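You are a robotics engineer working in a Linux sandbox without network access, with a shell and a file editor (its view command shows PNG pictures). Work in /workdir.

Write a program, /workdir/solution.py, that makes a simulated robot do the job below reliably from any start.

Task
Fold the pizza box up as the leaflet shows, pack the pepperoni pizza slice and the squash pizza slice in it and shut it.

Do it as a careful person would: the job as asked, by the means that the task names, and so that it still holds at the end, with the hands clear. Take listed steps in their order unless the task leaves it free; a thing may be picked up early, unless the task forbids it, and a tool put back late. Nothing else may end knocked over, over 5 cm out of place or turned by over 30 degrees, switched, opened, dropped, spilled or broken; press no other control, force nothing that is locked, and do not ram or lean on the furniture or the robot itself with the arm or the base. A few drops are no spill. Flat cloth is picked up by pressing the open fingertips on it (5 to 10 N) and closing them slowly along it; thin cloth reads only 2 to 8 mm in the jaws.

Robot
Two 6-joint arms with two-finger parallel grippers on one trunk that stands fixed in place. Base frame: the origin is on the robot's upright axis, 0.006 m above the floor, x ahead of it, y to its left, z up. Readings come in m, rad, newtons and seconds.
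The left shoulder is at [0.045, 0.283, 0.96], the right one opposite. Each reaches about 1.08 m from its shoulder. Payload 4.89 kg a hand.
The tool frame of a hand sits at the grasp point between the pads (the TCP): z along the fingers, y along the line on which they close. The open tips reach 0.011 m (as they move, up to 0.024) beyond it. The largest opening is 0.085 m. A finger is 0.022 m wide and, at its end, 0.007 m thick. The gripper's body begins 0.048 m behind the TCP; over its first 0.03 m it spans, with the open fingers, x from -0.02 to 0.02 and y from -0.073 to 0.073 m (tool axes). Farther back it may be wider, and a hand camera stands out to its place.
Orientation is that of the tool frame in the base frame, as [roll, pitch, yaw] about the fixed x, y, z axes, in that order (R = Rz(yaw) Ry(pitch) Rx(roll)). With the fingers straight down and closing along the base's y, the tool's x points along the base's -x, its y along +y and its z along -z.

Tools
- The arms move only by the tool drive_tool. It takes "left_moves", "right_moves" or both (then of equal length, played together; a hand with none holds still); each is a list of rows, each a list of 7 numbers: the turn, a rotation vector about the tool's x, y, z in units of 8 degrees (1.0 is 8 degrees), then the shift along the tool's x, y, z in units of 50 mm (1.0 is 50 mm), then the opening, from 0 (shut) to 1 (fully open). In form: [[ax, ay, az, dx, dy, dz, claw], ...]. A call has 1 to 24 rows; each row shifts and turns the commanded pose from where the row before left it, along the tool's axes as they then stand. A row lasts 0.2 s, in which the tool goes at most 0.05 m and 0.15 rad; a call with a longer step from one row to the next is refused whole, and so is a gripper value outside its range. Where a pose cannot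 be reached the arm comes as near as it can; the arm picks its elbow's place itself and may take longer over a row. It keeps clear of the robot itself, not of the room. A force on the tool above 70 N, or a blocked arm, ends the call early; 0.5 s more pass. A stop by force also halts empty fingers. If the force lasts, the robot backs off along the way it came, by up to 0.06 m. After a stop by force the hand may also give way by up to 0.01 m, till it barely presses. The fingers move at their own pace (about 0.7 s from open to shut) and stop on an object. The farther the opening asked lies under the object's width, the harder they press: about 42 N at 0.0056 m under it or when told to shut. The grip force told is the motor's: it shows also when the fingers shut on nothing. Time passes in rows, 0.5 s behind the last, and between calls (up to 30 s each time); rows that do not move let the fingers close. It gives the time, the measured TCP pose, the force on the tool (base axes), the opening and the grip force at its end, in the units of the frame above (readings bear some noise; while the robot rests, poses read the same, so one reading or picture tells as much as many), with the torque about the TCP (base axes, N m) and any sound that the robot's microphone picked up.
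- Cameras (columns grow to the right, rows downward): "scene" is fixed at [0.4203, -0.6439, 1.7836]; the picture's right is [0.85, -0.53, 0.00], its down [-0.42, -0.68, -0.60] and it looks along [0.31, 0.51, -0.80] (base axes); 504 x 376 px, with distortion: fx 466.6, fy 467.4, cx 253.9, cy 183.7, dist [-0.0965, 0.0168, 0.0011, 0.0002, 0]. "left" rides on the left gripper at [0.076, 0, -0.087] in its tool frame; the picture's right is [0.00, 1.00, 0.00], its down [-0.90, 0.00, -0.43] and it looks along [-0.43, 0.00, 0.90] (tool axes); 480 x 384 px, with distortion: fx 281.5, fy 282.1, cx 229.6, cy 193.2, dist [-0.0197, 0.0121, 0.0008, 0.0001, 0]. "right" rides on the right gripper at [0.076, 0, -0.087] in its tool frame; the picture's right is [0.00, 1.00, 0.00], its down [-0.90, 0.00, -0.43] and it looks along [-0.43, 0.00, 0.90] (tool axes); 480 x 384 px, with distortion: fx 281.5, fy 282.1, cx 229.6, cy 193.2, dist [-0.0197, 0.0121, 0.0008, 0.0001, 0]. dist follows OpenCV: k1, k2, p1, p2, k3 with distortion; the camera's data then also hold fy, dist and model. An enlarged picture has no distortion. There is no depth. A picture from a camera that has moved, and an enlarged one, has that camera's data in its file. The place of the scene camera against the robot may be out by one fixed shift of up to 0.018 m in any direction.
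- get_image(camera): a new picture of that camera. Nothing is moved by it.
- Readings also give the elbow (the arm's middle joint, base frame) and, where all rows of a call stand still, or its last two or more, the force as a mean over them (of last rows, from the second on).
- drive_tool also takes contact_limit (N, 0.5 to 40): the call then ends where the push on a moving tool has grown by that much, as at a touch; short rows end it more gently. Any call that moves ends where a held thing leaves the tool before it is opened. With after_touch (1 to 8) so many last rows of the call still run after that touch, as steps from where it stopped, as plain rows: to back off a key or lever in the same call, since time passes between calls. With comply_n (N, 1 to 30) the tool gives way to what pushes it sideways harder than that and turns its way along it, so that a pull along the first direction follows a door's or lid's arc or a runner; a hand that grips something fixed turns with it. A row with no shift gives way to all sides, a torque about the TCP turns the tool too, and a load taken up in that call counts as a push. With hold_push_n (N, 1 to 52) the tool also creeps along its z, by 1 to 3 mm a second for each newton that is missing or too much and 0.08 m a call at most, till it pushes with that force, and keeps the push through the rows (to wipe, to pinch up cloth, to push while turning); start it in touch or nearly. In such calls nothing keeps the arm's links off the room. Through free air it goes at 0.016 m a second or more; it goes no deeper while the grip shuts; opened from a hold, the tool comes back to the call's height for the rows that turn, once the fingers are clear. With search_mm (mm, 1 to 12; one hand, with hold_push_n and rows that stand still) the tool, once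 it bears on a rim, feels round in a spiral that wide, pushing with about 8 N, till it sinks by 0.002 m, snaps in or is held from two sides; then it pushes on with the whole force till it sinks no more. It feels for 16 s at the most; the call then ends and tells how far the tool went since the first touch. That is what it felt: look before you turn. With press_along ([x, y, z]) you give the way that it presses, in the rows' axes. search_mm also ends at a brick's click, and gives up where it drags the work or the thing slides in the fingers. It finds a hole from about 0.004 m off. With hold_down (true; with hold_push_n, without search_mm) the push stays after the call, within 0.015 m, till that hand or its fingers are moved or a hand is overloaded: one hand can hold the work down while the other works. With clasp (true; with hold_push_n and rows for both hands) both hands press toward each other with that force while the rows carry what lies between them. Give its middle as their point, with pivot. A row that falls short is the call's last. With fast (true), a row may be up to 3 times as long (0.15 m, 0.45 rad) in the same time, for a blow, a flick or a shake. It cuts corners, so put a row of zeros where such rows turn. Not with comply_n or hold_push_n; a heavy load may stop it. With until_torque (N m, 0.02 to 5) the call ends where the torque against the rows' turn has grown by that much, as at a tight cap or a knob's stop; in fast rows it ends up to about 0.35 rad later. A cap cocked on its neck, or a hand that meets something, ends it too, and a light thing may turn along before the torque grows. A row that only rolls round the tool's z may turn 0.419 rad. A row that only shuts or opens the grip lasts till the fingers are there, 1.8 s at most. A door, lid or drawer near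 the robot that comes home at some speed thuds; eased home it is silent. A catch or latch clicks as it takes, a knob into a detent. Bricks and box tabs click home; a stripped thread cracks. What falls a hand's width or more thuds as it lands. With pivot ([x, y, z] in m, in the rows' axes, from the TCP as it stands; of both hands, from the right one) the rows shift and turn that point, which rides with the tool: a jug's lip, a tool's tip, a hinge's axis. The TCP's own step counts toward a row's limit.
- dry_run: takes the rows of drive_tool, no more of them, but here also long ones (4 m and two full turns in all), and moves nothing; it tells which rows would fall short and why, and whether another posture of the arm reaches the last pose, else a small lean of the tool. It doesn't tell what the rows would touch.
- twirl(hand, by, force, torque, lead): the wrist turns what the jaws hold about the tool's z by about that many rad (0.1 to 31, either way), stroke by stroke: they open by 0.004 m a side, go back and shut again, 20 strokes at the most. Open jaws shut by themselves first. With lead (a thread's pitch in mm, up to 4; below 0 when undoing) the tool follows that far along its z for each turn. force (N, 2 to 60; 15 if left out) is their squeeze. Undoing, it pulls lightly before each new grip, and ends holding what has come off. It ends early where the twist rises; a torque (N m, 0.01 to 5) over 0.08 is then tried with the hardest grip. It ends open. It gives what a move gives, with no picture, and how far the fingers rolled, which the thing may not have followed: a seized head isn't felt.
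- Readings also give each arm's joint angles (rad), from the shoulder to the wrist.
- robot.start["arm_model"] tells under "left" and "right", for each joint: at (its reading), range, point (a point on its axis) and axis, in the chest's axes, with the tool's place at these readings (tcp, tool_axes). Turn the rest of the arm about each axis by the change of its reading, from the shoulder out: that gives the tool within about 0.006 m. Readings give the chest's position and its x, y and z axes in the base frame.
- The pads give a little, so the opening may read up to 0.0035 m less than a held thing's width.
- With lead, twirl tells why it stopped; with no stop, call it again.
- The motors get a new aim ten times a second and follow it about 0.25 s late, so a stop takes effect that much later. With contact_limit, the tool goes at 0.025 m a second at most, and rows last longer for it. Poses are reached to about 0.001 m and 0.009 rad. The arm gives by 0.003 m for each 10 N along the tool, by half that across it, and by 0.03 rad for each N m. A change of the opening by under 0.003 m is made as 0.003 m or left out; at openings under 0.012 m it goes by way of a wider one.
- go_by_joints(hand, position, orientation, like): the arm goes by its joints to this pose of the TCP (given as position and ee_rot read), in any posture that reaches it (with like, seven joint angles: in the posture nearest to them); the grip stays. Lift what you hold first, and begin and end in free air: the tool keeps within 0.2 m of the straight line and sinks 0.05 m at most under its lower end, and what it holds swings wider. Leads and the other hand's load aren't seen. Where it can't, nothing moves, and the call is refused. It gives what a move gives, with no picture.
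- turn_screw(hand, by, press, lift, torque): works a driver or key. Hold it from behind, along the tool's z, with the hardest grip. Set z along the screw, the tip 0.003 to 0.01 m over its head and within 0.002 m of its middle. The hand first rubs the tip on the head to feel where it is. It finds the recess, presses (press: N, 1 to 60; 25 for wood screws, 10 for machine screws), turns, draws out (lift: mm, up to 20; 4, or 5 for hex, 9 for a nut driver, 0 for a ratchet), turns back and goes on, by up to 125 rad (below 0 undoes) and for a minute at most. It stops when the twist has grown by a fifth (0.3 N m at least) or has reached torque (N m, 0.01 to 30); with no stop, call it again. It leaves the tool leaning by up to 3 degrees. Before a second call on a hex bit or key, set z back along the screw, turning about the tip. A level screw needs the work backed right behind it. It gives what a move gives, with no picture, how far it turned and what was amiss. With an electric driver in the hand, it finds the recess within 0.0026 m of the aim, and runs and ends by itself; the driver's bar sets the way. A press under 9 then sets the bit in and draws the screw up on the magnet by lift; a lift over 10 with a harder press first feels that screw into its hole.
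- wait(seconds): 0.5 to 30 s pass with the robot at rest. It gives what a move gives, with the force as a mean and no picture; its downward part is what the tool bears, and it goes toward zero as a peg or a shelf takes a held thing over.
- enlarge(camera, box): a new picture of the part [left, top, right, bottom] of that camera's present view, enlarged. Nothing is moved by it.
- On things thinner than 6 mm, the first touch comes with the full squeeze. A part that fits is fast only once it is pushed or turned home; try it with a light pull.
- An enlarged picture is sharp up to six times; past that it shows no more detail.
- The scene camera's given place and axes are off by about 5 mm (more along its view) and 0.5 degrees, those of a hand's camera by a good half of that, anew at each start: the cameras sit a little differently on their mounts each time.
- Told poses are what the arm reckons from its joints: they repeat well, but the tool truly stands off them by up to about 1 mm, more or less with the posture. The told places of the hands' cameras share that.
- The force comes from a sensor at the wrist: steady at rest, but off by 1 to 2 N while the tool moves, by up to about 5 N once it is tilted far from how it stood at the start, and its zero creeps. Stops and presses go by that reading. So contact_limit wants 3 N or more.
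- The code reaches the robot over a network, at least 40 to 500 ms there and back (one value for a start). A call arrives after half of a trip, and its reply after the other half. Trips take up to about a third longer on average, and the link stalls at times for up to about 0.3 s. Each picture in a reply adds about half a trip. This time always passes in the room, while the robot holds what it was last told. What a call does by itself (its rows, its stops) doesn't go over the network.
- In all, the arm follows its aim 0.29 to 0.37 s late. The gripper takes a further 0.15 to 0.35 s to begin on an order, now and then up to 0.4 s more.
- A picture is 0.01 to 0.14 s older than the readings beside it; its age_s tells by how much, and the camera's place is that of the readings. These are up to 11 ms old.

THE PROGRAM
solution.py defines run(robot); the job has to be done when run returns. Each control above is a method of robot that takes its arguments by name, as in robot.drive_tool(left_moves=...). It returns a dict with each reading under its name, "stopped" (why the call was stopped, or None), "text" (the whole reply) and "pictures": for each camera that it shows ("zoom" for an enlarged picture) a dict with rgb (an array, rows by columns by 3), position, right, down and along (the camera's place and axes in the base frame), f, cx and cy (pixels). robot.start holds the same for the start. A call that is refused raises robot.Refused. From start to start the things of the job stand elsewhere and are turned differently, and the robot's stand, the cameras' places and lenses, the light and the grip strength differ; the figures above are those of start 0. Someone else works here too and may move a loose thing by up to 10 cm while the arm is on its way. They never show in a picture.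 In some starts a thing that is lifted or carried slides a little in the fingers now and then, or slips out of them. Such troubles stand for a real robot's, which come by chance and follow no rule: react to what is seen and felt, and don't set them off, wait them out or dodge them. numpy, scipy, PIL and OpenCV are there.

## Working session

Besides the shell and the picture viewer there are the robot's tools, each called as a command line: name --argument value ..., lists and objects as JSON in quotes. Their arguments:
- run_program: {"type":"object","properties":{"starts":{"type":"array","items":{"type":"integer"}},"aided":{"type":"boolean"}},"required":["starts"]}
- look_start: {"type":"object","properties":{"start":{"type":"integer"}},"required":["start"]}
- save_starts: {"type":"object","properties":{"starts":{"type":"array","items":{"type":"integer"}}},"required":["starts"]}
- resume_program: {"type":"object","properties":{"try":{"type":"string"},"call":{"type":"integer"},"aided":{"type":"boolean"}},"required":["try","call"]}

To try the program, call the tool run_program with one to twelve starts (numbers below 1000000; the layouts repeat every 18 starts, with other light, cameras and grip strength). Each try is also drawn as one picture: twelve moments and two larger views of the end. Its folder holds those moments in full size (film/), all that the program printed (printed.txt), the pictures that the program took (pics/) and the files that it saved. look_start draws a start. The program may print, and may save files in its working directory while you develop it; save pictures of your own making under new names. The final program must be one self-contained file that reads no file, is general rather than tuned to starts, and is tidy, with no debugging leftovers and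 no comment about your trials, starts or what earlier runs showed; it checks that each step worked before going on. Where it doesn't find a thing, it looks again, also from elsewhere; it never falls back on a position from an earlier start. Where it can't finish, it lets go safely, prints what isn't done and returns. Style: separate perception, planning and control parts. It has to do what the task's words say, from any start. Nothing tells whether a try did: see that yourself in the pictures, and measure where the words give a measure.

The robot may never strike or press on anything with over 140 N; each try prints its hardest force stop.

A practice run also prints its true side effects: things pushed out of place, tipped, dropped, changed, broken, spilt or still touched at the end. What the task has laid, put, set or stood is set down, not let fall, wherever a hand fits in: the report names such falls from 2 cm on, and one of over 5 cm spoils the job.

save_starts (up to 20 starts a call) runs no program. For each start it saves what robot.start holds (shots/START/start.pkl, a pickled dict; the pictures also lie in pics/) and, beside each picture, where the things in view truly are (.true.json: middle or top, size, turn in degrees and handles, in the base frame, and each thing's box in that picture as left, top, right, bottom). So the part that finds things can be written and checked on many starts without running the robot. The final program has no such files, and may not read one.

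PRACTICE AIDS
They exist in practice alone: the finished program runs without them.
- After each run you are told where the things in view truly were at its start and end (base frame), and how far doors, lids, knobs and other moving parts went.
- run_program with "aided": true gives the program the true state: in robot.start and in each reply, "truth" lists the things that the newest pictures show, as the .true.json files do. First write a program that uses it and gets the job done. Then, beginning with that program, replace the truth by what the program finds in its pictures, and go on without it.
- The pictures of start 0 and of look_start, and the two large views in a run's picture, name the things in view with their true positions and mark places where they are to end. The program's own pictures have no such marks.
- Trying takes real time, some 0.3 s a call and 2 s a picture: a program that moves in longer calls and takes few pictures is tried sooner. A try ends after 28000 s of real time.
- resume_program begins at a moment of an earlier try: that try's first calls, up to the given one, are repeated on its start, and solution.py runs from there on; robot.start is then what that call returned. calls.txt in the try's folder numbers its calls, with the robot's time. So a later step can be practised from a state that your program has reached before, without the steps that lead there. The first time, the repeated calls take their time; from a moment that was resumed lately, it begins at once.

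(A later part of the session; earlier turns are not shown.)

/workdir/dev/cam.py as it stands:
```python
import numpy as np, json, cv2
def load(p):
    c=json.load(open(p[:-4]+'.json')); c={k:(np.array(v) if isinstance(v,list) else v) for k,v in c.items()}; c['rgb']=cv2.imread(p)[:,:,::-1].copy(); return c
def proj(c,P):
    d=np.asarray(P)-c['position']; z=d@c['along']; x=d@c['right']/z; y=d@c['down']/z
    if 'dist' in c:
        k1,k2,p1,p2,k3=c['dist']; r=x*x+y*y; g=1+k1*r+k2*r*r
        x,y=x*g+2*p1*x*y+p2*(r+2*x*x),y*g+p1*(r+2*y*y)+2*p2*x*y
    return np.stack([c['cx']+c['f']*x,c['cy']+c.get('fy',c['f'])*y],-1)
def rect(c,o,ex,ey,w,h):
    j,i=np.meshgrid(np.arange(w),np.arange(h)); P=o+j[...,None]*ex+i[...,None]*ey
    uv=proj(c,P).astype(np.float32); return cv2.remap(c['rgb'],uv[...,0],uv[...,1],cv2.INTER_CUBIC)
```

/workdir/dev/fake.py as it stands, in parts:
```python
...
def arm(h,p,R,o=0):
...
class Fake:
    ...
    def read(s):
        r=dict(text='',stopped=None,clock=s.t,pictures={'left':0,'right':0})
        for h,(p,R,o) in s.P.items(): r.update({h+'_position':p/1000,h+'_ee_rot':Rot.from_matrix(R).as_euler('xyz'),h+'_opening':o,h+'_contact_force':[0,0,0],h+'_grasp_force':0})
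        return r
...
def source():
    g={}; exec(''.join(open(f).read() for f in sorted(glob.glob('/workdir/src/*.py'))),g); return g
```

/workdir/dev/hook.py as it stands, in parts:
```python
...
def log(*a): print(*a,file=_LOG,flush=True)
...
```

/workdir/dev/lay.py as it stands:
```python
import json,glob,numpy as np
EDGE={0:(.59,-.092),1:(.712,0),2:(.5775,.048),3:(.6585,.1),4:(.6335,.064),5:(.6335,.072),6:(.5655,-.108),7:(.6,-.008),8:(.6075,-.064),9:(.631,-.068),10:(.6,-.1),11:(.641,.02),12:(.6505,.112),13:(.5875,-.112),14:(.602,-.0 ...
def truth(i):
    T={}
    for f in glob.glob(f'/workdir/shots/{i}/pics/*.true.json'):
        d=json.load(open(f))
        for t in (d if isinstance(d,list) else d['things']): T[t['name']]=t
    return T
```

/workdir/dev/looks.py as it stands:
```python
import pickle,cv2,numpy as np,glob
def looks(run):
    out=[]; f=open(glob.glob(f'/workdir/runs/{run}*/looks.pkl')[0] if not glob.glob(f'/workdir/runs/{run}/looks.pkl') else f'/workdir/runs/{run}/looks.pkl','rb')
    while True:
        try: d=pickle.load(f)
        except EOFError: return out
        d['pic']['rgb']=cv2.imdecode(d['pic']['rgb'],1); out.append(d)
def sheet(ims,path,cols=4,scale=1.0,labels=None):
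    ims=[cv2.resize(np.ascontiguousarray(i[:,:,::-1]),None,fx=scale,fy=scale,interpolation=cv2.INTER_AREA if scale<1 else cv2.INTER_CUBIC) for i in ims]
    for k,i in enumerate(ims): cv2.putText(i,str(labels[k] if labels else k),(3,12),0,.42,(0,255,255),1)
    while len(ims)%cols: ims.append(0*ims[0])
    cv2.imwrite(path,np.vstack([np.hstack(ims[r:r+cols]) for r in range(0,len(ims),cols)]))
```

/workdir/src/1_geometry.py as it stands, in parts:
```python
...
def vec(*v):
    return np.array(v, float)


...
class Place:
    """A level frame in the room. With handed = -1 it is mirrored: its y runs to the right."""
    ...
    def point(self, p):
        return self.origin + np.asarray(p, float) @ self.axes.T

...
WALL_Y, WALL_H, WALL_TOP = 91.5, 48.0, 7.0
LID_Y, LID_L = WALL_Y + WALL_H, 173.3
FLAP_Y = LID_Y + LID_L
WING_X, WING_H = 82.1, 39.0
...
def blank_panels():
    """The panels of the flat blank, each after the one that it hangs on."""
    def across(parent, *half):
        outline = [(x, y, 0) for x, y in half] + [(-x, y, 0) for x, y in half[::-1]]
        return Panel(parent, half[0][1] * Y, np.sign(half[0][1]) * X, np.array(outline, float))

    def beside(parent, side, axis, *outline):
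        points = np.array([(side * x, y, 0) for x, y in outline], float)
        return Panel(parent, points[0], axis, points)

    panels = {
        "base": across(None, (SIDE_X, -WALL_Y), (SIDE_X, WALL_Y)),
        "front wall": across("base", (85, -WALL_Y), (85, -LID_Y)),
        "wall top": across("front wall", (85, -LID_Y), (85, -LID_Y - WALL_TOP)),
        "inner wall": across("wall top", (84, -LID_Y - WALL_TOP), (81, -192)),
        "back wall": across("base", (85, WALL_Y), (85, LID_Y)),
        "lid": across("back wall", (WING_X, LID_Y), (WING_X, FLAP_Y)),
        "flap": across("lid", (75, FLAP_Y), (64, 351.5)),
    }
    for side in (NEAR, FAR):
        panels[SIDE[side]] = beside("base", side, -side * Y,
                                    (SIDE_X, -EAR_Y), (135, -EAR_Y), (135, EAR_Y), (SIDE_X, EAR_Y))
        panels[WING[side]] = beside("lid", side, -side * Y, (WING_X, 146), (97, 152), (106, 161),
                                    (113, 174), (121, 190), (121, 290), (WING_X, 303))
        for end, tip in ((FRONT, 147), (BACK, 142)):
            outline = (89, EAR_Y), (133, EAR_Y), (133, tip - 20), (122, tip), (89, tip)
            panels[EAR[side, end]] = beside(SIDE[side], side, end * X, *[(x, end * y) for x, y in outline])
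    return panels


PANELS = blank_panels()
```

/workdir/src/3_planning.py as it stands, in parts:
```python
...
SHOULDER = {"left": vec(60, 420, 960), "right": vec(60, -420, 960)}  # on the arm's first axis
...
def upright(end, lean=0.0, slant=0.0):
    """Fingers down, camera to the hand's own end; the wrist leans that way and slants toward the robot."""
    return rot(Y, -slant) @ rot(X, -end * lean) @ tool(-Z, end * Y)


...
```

```bash
cd /workdir && python3 - <<'E'
import sys; sys.path.insert(0,'dev')
from fake import *
globals().update(source())
for y,s,l,x in ((200,36,0,369),(200,45,0,458),(200,36,20,439),(300,20,0,386),(300,28,0,421),(300,36,0,455),(300,45,0,478),(300,36,20,478),(300,36,-20,386),(420,20,0,418),(420,28,0,445),(420,36,0,481),(420,45,0,519),(420,36,20,465),(420,36,-20,461)):
    R=upright(BACK,l,s); p=vec(x,y,725); q,caps=arm('left',p,R); W=caps[1][1]-SHOULDER['left']; C=p-242*R[:,2]-SHOULDER['left']
    print(y,s,l,x,{k:round(v,2) for k,v in q.items() if k in('q3','q4','q5')},'d',round(816.8-q['reach']),'Wz',round(W[2]),'Cr',round(np.sqrt(C[0]**2+C[1]**2-134**2)),'Cz',round(C[2]))
E
```

```text
200 36 0 369 {'q3': np.float64(0.17), 'q4': np.float64(0.55), 'q5': np.float64(1.33)} d 184 Wz -95 Cr 241 Cz -39
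200 45 0 458 {'q3': np.float64(0.34), 'q4': np.float64(0.5), 'q5': np.float64(1.34)} d 251 Wz -133 Cr 286 Cz -64
200 36 20 439 {'q3': np.float64(0.21), 'q4': np.float64(0.49), 'q5': np.float64(1.23)} d 200 Wz -110 Cr 247 Cz -51
300 20 0 386 {'q3': np.float64(0.08), 'q4': np.float64(0.94), 'q5': np.float64(1.55)} d 148 Wz -42 Cr 236 Cz -8
300 28 0 421 {'q3': np.float64(0.12), 'q4': np.float64(0.72), 'q5': np.float64(1.54)} d 166 Wz -68 Cr 240 Cz -21
300 36 0 455 {'q3': np.float64(0.19), 'q4': np.float64(0.52), 'q5': np.float64(1.54)} d 192 Wz -98 Cr 246 Cz -39
300 45 0 478 {'q3': np.float64(0.25), 'q4': np.float64(0.28), 'q5': np.float64(1.53)} d 216 Wz -135 Cr 240 Cz -64
300 36 20 478 {'q3': np.float64(0.19), 'q4': np.float64(0.67), 'q5': np.float64(1.03)} d 192 Wz -97 Cr 254 Cz -51
300 36 -20 386 {'q3': np.float64(0.17), 'q4': np.float64(0.61), 'q5': np.float64(1.05)} d 186 Wz -99 Cr 245 Cz -51
420 20 0 418 {'q3': np.float64(0.08), 'q4': np.float64(1.02), 'q5': np.float64(1.4)} d 150 Wz -38 Cr 240 Cz -8
420 28 0 445 {'q3': np.float64(0.1), 'q4': np.float64(0.76), 'q5': np.float64(1.34)} d 158 Wz -63 Cr 236 Cz -21
420 36 0 481 {'q3': np.float64(0.17), 'q4': np.float64(0.58), 'q5': np.float64(1.28)} d 185 Wz -93 Cr 244 Cz -39
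420 45 0 519 {'q3': np.float64(0.27), 'q4': np.float64(0.4), 'q5': np.float64(1.24)} d 222 Wz -130 Cr 255 Cz -64
420 36 20 465 {'q3': np.float64(0.12), 'q4': np.float64(1.01), 'q5': np.float64(0.89)} d 167 Wz -70 Cr 250 Cz -51
420 36 -20 461 {'q3': np.float64(0.21), 'q4': np.float64(0.44), 'q5': np.float64(1.34)} d 202 Wz -114 Cr 246 Cz -51
```

```bash
cd /workdir; python3 - <<'E'
import sys; sys.path.insert(0,'dev')
from looks import *
A=looks('036_start16');B=looks('036_start17');C=looks('036_start6')
sheet([d['pic']['rgb'] for d in (A[13],B[13],C[11],B[19])],'v/a.png',2,1.7)
E
```

```text
(no output)
```

View /workdir/v/a.png

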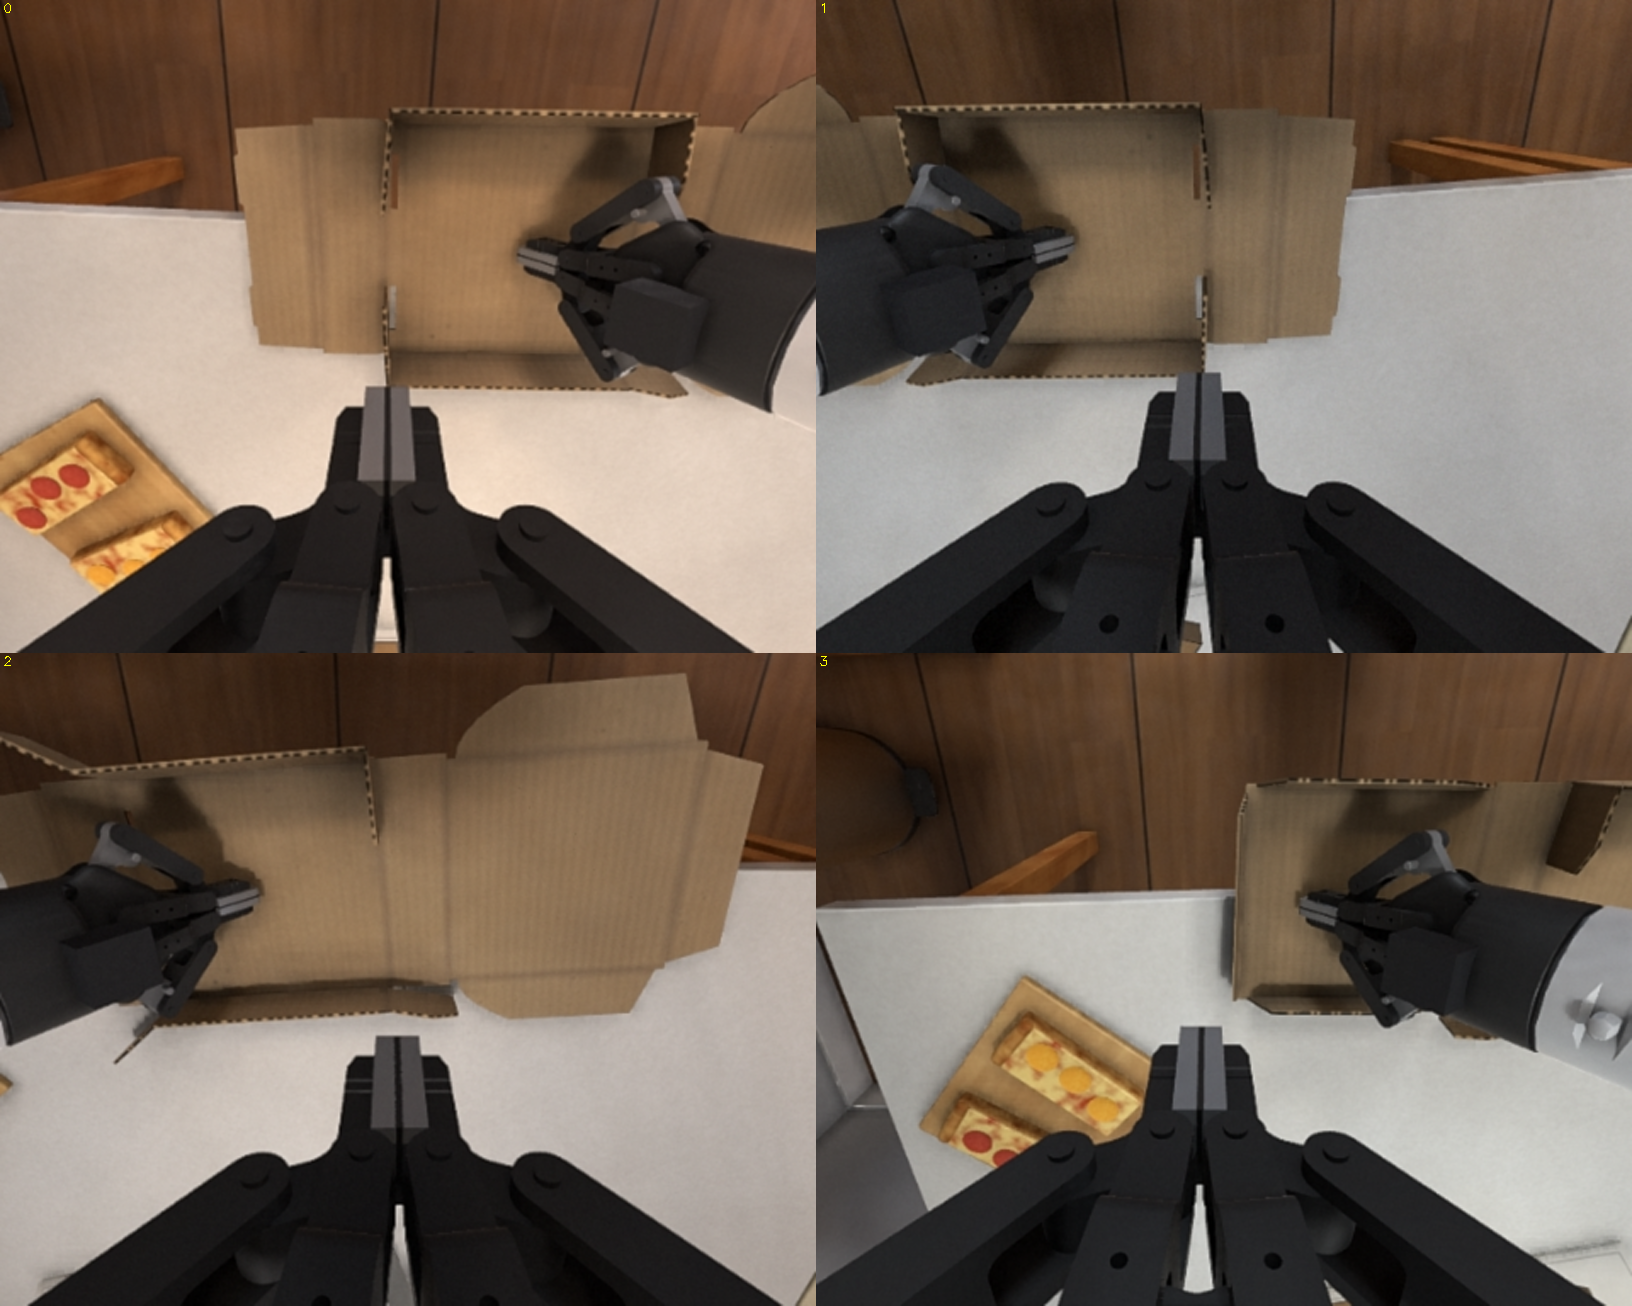

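View /workdir/v/b.png

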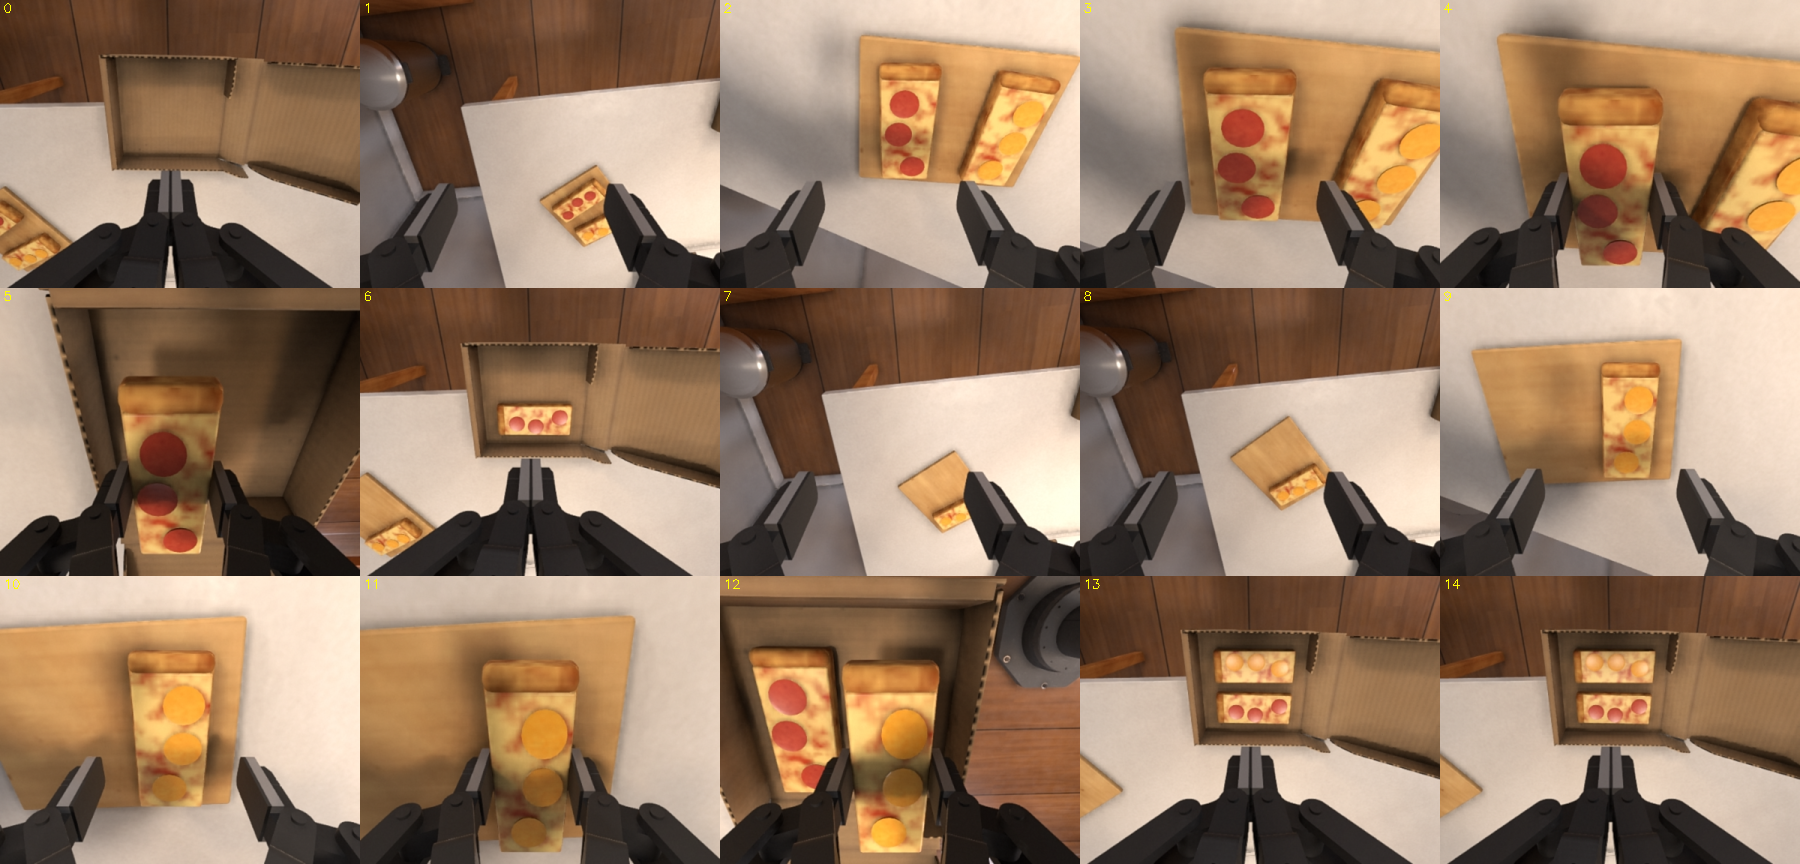

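```bash
cd /workdir && cat > /tmp/r.py <<'E'
import sys; sys.path.insert(0,'dev')
from looks import *
from fake import source
from cam import *
globals().update(source())
A=looks('036_start6'); ims=[]
for k,y0,y1 in ((5,-205,-70),(2,80,365)):
    d=A[k]; B=Place(*d['tbox']); S=4
    im=rect(d['pic'],B.point((-145,y0,1.5))/1000,B.axes[:,0]/1000/S,B.axes[:,1]/1000/S,290*S,(y1-y0)*S).copy()
    for p in PANELS.values():
        for q in p.outline: cv2.circle(im,(int((q[0]+145)*S),int((q[1]-y0)*S)),2,(0,0,255),-1)
    for x in range(-140,141,10):
        for y in range(y0//10*10,y1,10): cv2.circle(im,((x+145)*S,(y-y0)*S),1 if x%50==0 and y%50==0 else 0,(0,90,0),-1)
    ims.append(im)
cv2.imwrite('v/a.png',np.vstack(ims)[:,:,::-1])
E
python3 /tmp/r.py
```

```text
(no output)
```

View /workdir/v/a.png

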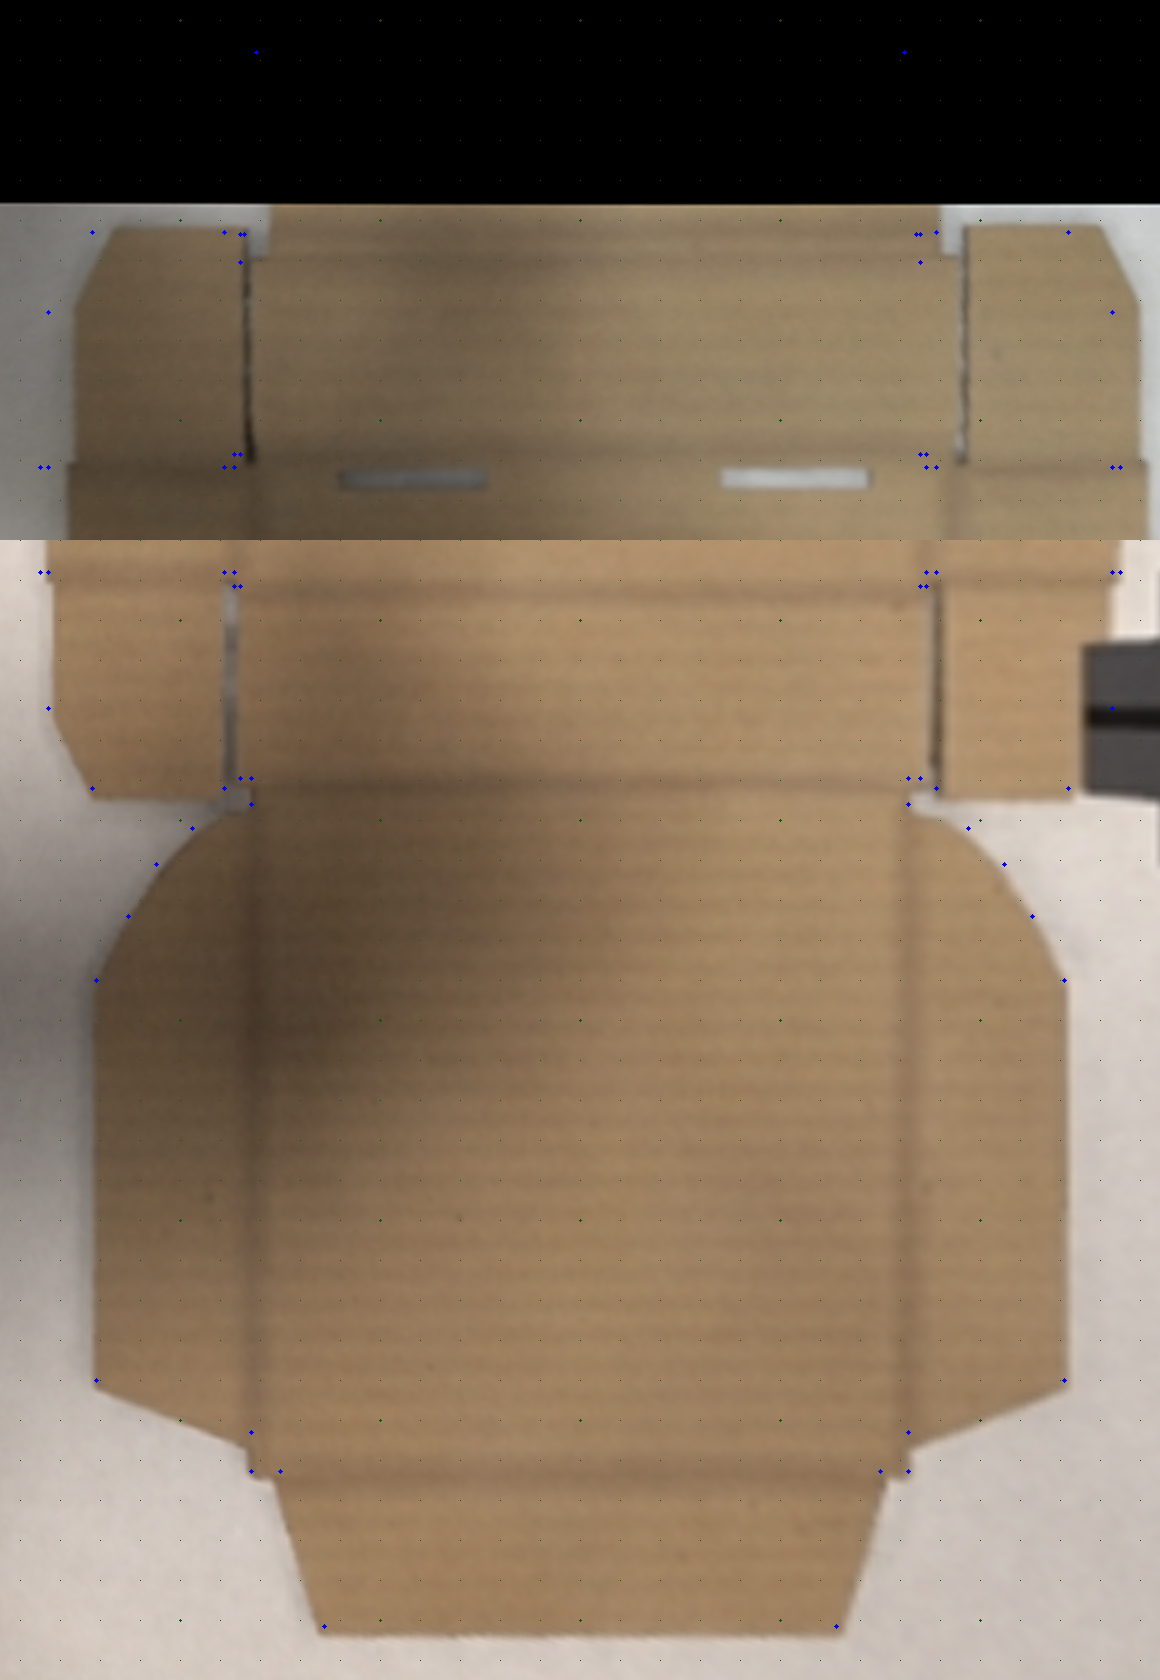

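```bash
cd /workdir && python3 - <<'E'
p='src/1_geometry.py'; s=open(p).read()
s=s.replace('across("base", (85, -WALL_Y), (85, -LID_Y))','across("base", (88, -WALL_Y), (88, -LID_Y))')
s=s.replace('(85, -LID_Y), (85, -LID_Y - WALL_TOP)','(84, -LID_Y), (84, -LID_Y - WALL_TOP)').replace('(81, -192)','(84, -193)')
s=s.replace('(85, WALL_Y), (85, LID_Y)','(86, WALL_Y), (86, LID_Y)').replace('(75, FLAP_Y), (64, 351.5)','(76, FLAP_Y), (65, 351.5)')
s=s.replace('''(WING_X, 146), (97, 152), (106, 161),
                                    (113, 174), (121, 190), (121, 290), (WING_X, 303))''','''(WING_X, 146), (92, 148), (104, 160),
                                    (121, 188), (121, 290), (WING_X, 305))''')
open(p,'w').write(s)
E
cat > /tmp/r.py <<'E'
import sys; sys.path.insert(0,'dev')
from looks import *
A=looks('036_start16');B=looks('036_start17');C=looks('036_start6'); ims=[]
for d in (A[17],B[13],B[19],A[33]):
    I=cv2.GaussianBlur(d['pic']['rgb'].astype(np.float32),(0,0),.8); L=np.log(I+6); u=L[...,0]-L[...,1]; v=L[...,1]-L[...,2]
    t=(u+v<.3)&(L[...,1]>np.percentile(L[...,1],75)); u-=np.median(u[t]); v-=np.median(v[t])
    cm=lambda a,lo,hi: cv2.applyColorMap(np.uint8(np.clip((a-lo)/(hi-lo),0,1)*255),cv2.COLORMAP_JET)[:,:,::-1]
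    g=np.log(d['pic']['rgb'][...,:2].astype(np.float32).mean(2)+10); hf=np.abs(cv2.GaussianBlur(g,(0,0),.7)-cv2.GaussianBlur(g,(0,0),1.6))
    ims+=[cm(u,0,.7),cm(v,0,.7),cm(u-v,-.3,.3),cm(cv2.GaussianBlur(hf,(0,0),1),0,.15)]
sheet(ims,'v/a.png',4,.85)
E
python3 /tmp/r.py
```

```text
(no output)
```

View /workdir/v/a.png

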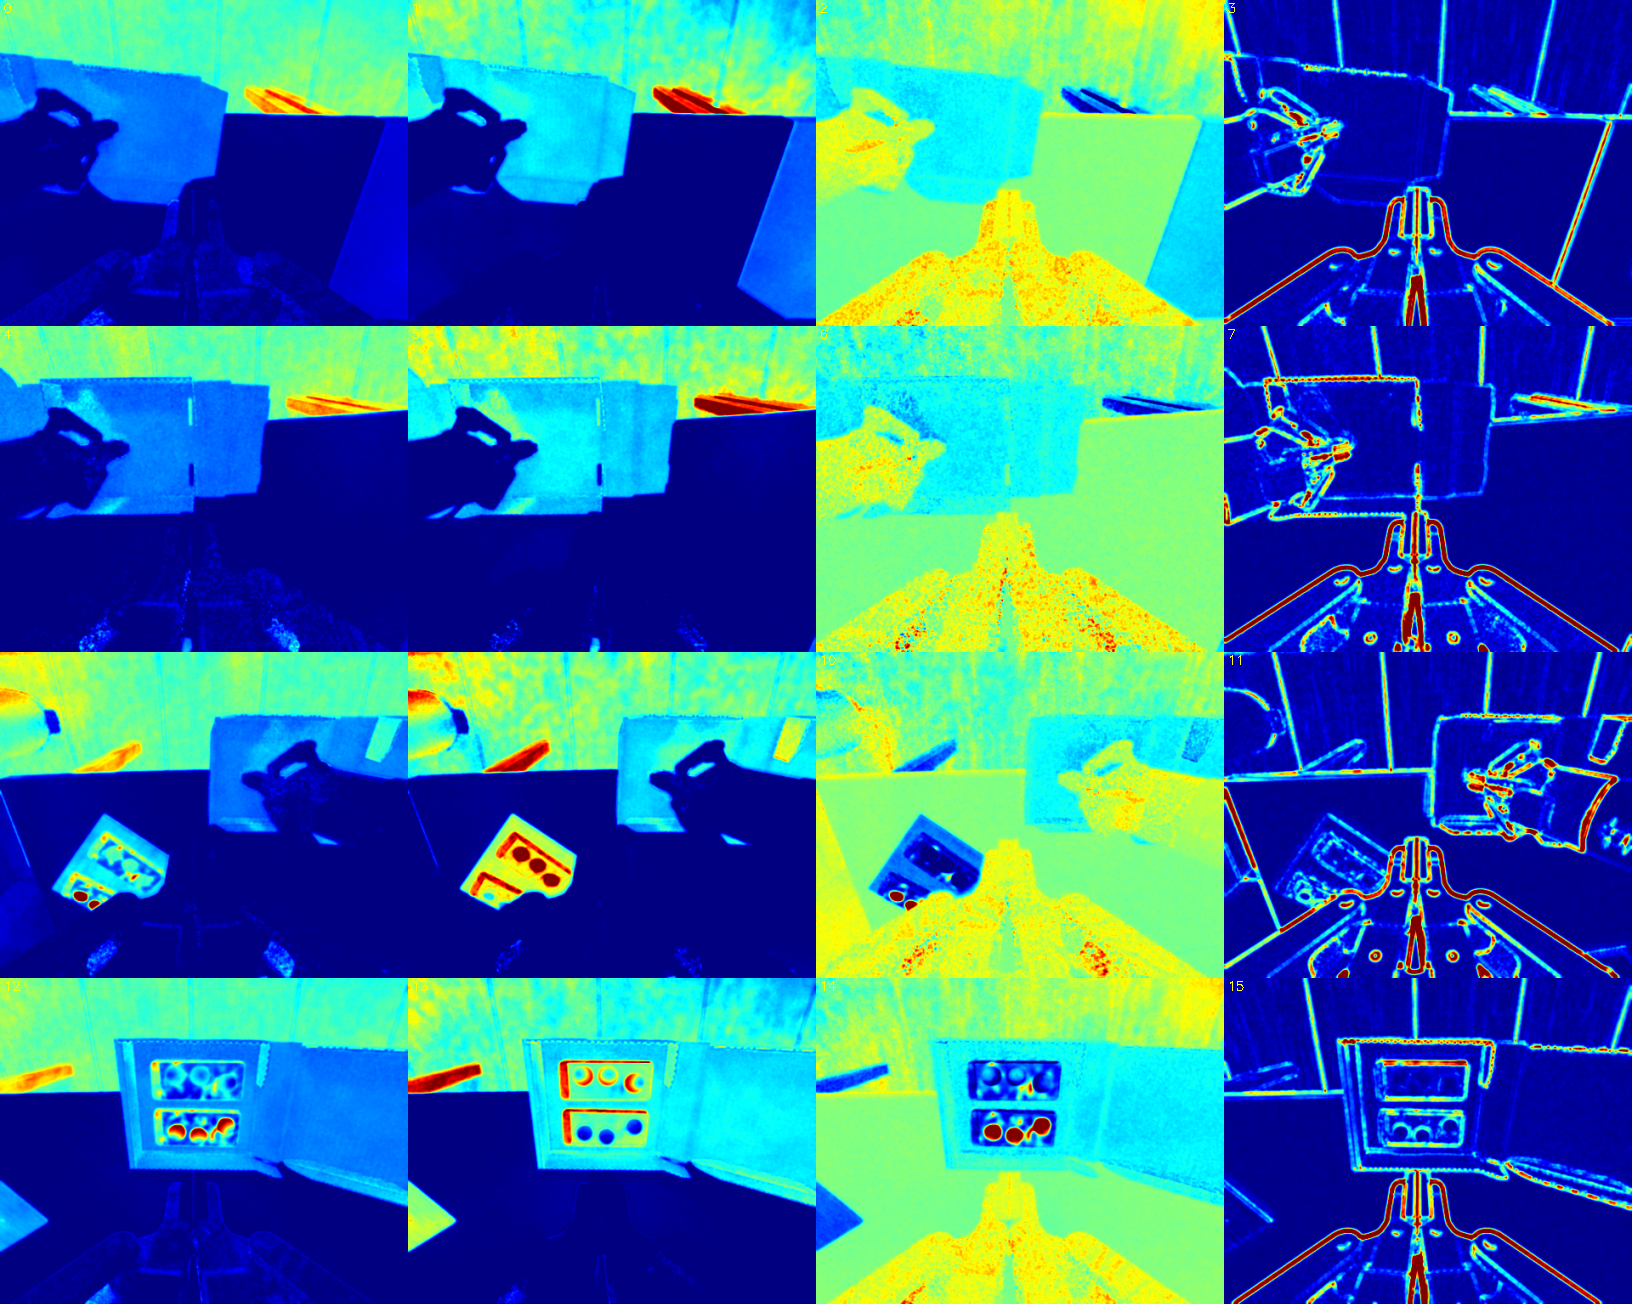

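```bash
cd /workdir && cat > /tmp/r.py <<'E'
import sys,os; sys.path.insert(0,'dev')
from lay import *
from cam import *
from fake import source
globals().update(source())
for i in sorted(map(int,os.listdir('shots'))):
    T=truth(i); b=T['pizza box']; B=Place(1000*np.array(b['centre']),b['yaw']); out=[]
    for h in ('left','right'):
        c=load(f'shots/{i}/pics/000_{h}.png'); I=cv2.GaussianBlur(c['rgb'].astype(np.float32),(0,0),1); L=np.log(I+6); u=L[...,0]-L[...,1]; v=L[...,1]-L[...,2]
        t=(np.abs(u)<.14)&(np.abs(v)<.14)&(I.max(2)<250)&(I[...,1]>110); w=np.median(u[t]),np.median(v[t])
        def samp(P):
            q=np.int32(proj(c,P/1000)); q=q[(q[:,0]>0)&(q[:,0]<480)&(q[:,1]>0)&(q[:,1]<225)]
            return np.int32(100*np.median(np.c_[u[q[:,1],q[:,0]]-w[0],v[q[:,1],q[:,0]]-w[1],I[q[:,1],q[:,0],1]/100],0)) if len(q)>20 else ''
        g=np.mgrid[-70:70:8,-180:340:8].reshape(2,-1).T
        f=np.mgrid[350:520:8,-600:400:8].reshape(2,-1).T
        out.append(f"w{np.int32(100*np.array(w))}{int(np.median(I[...,1][t]))} c{samp(B.point(np.c_[g,0*g[:,0]]))} f{samp(np.c_[f,0*f[:,0]])}".ljust(58))
    print(str(i).ljust(3),*out)
E
python3 /tmp/r.py
```

```text
0   w[3 2]198 c[ 13  22 143] f[33 35 52]                       w[9 7]171 c f[20 22 91]                                   
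1   w[4 7]177 c[ 15  24 121] f[32 31 67]                       w[2 4]190 c f[30 27 81]                                   
2   w[ 3 10]230 c[ 13  24 177] f[32 33 51]                     w[ 7 11]210 c f[31 27 58]                                 
3   w[8 4]150 c[16 22 97] f[32 32 58]                          w[7 2]186 c f[31 29 81]                                   
4   w[9 7]172 c[ 15  24 120] f[31 29 60]                       w[4 6]204 c[ 13  24 164] f[29 26 83]                      
5   w[7 5]133 c[16 23 90] f[34 35 47]                          w[10  6]162 c[ 16  23 114] f[32 31 71]                    
6   w[4 3]190 c[ 14  23 131] f[32 32 49]                       w[0 0]186 c[ 14  23 137] f[30 28 53]                      
7   w[1 7]196 c[ 14  23 143] f[32 33 73]                       w[5 6]169 c[ 14  24 124] f[32 31 66]                      
8   w[8 5]187 c f[32 31 57]                                    w[4 2]199 c f[29 25 78]                                   
9   w[3 2]162 c[ 15  24 108] f[31 31 56]                       w[3 4]187 c[ 14  24 141] f[30 28 72]                      
10  w[-1  0]174 c f[31 32 61]                                  w[1 1]168 c f[31 31 60]                                   
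11  w[4 6]152 c[ 16  23 100] f[32 33 60]                       w[5 7]159 c[ 16  24 107] f[31 29 62]                      
12  w[ 9 10]151 c[ 15  24 102] f[31 33 63]                     w[7 8]181 c[ 13  23 152] f[28 28 92]                      
13  w[4 6]208 c f[31 32 73]                                    w[4 5]191 c[ 14  24 143] f[30 30 73]                      
14  w[3 0]171 c[ 14  23 113] f[33 34 52]                       w[5 1]187 c[ 13  23 137] f[32 31 61]                      
15  w[1 1]234 c[ 14  23 169] f[34 33 61]                       w[-2  1]209 c f[30 26 74]                                 
16  w[5 5]169 c[ 16  23 116] f[31 31 60]                       w[11  7]142 c f[25 24 84]                                 
17  w[0 1]162 c[ 15  22 105] f[32 34 53]                       w[0 2]190 c[ 14  24 138] f[31 31 63]                      
18  w[5 1]224 c[ 13  23 156] f[33 33 66]                       w[5 3]200 c f[32 31 59]                                   
19  w[4 4]141 c[ 15  23 100] f[29 34 72]                       w[4 5]152 c f[29 31 80]                                   
24  w[4 6]200 c[ 14  23 138] f[35 34 49]                       w[7 9]209 c[ 13  23 165] f[30 27 63]                      
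34  w[4 5]197 c[ 15  25 140] f[30 29 71]                       w[3 4]209 c f[29 27 84]                                   
35  w[4 4]168 c[ 15  24 115] f[31 31 49]                       w[3 5]166 c[ 15  24 117] f[  0   0 171]                   
52  w[4 3]201 c[ 14  23 157] f[33 33 78]                       w[4 2]221 c f[32 31 90]                                   
53  w[3 4]166 c[ 15  23 107] f[31 31 48]                       w[8 6]171 c[ 15  24 121] f[30 28 50]                      
60  w[7 9]175 c[ 14  24 121] f[34 34 45]                       w[3 7]164 c[ 14  24 123] f[30 28 56]                      
```

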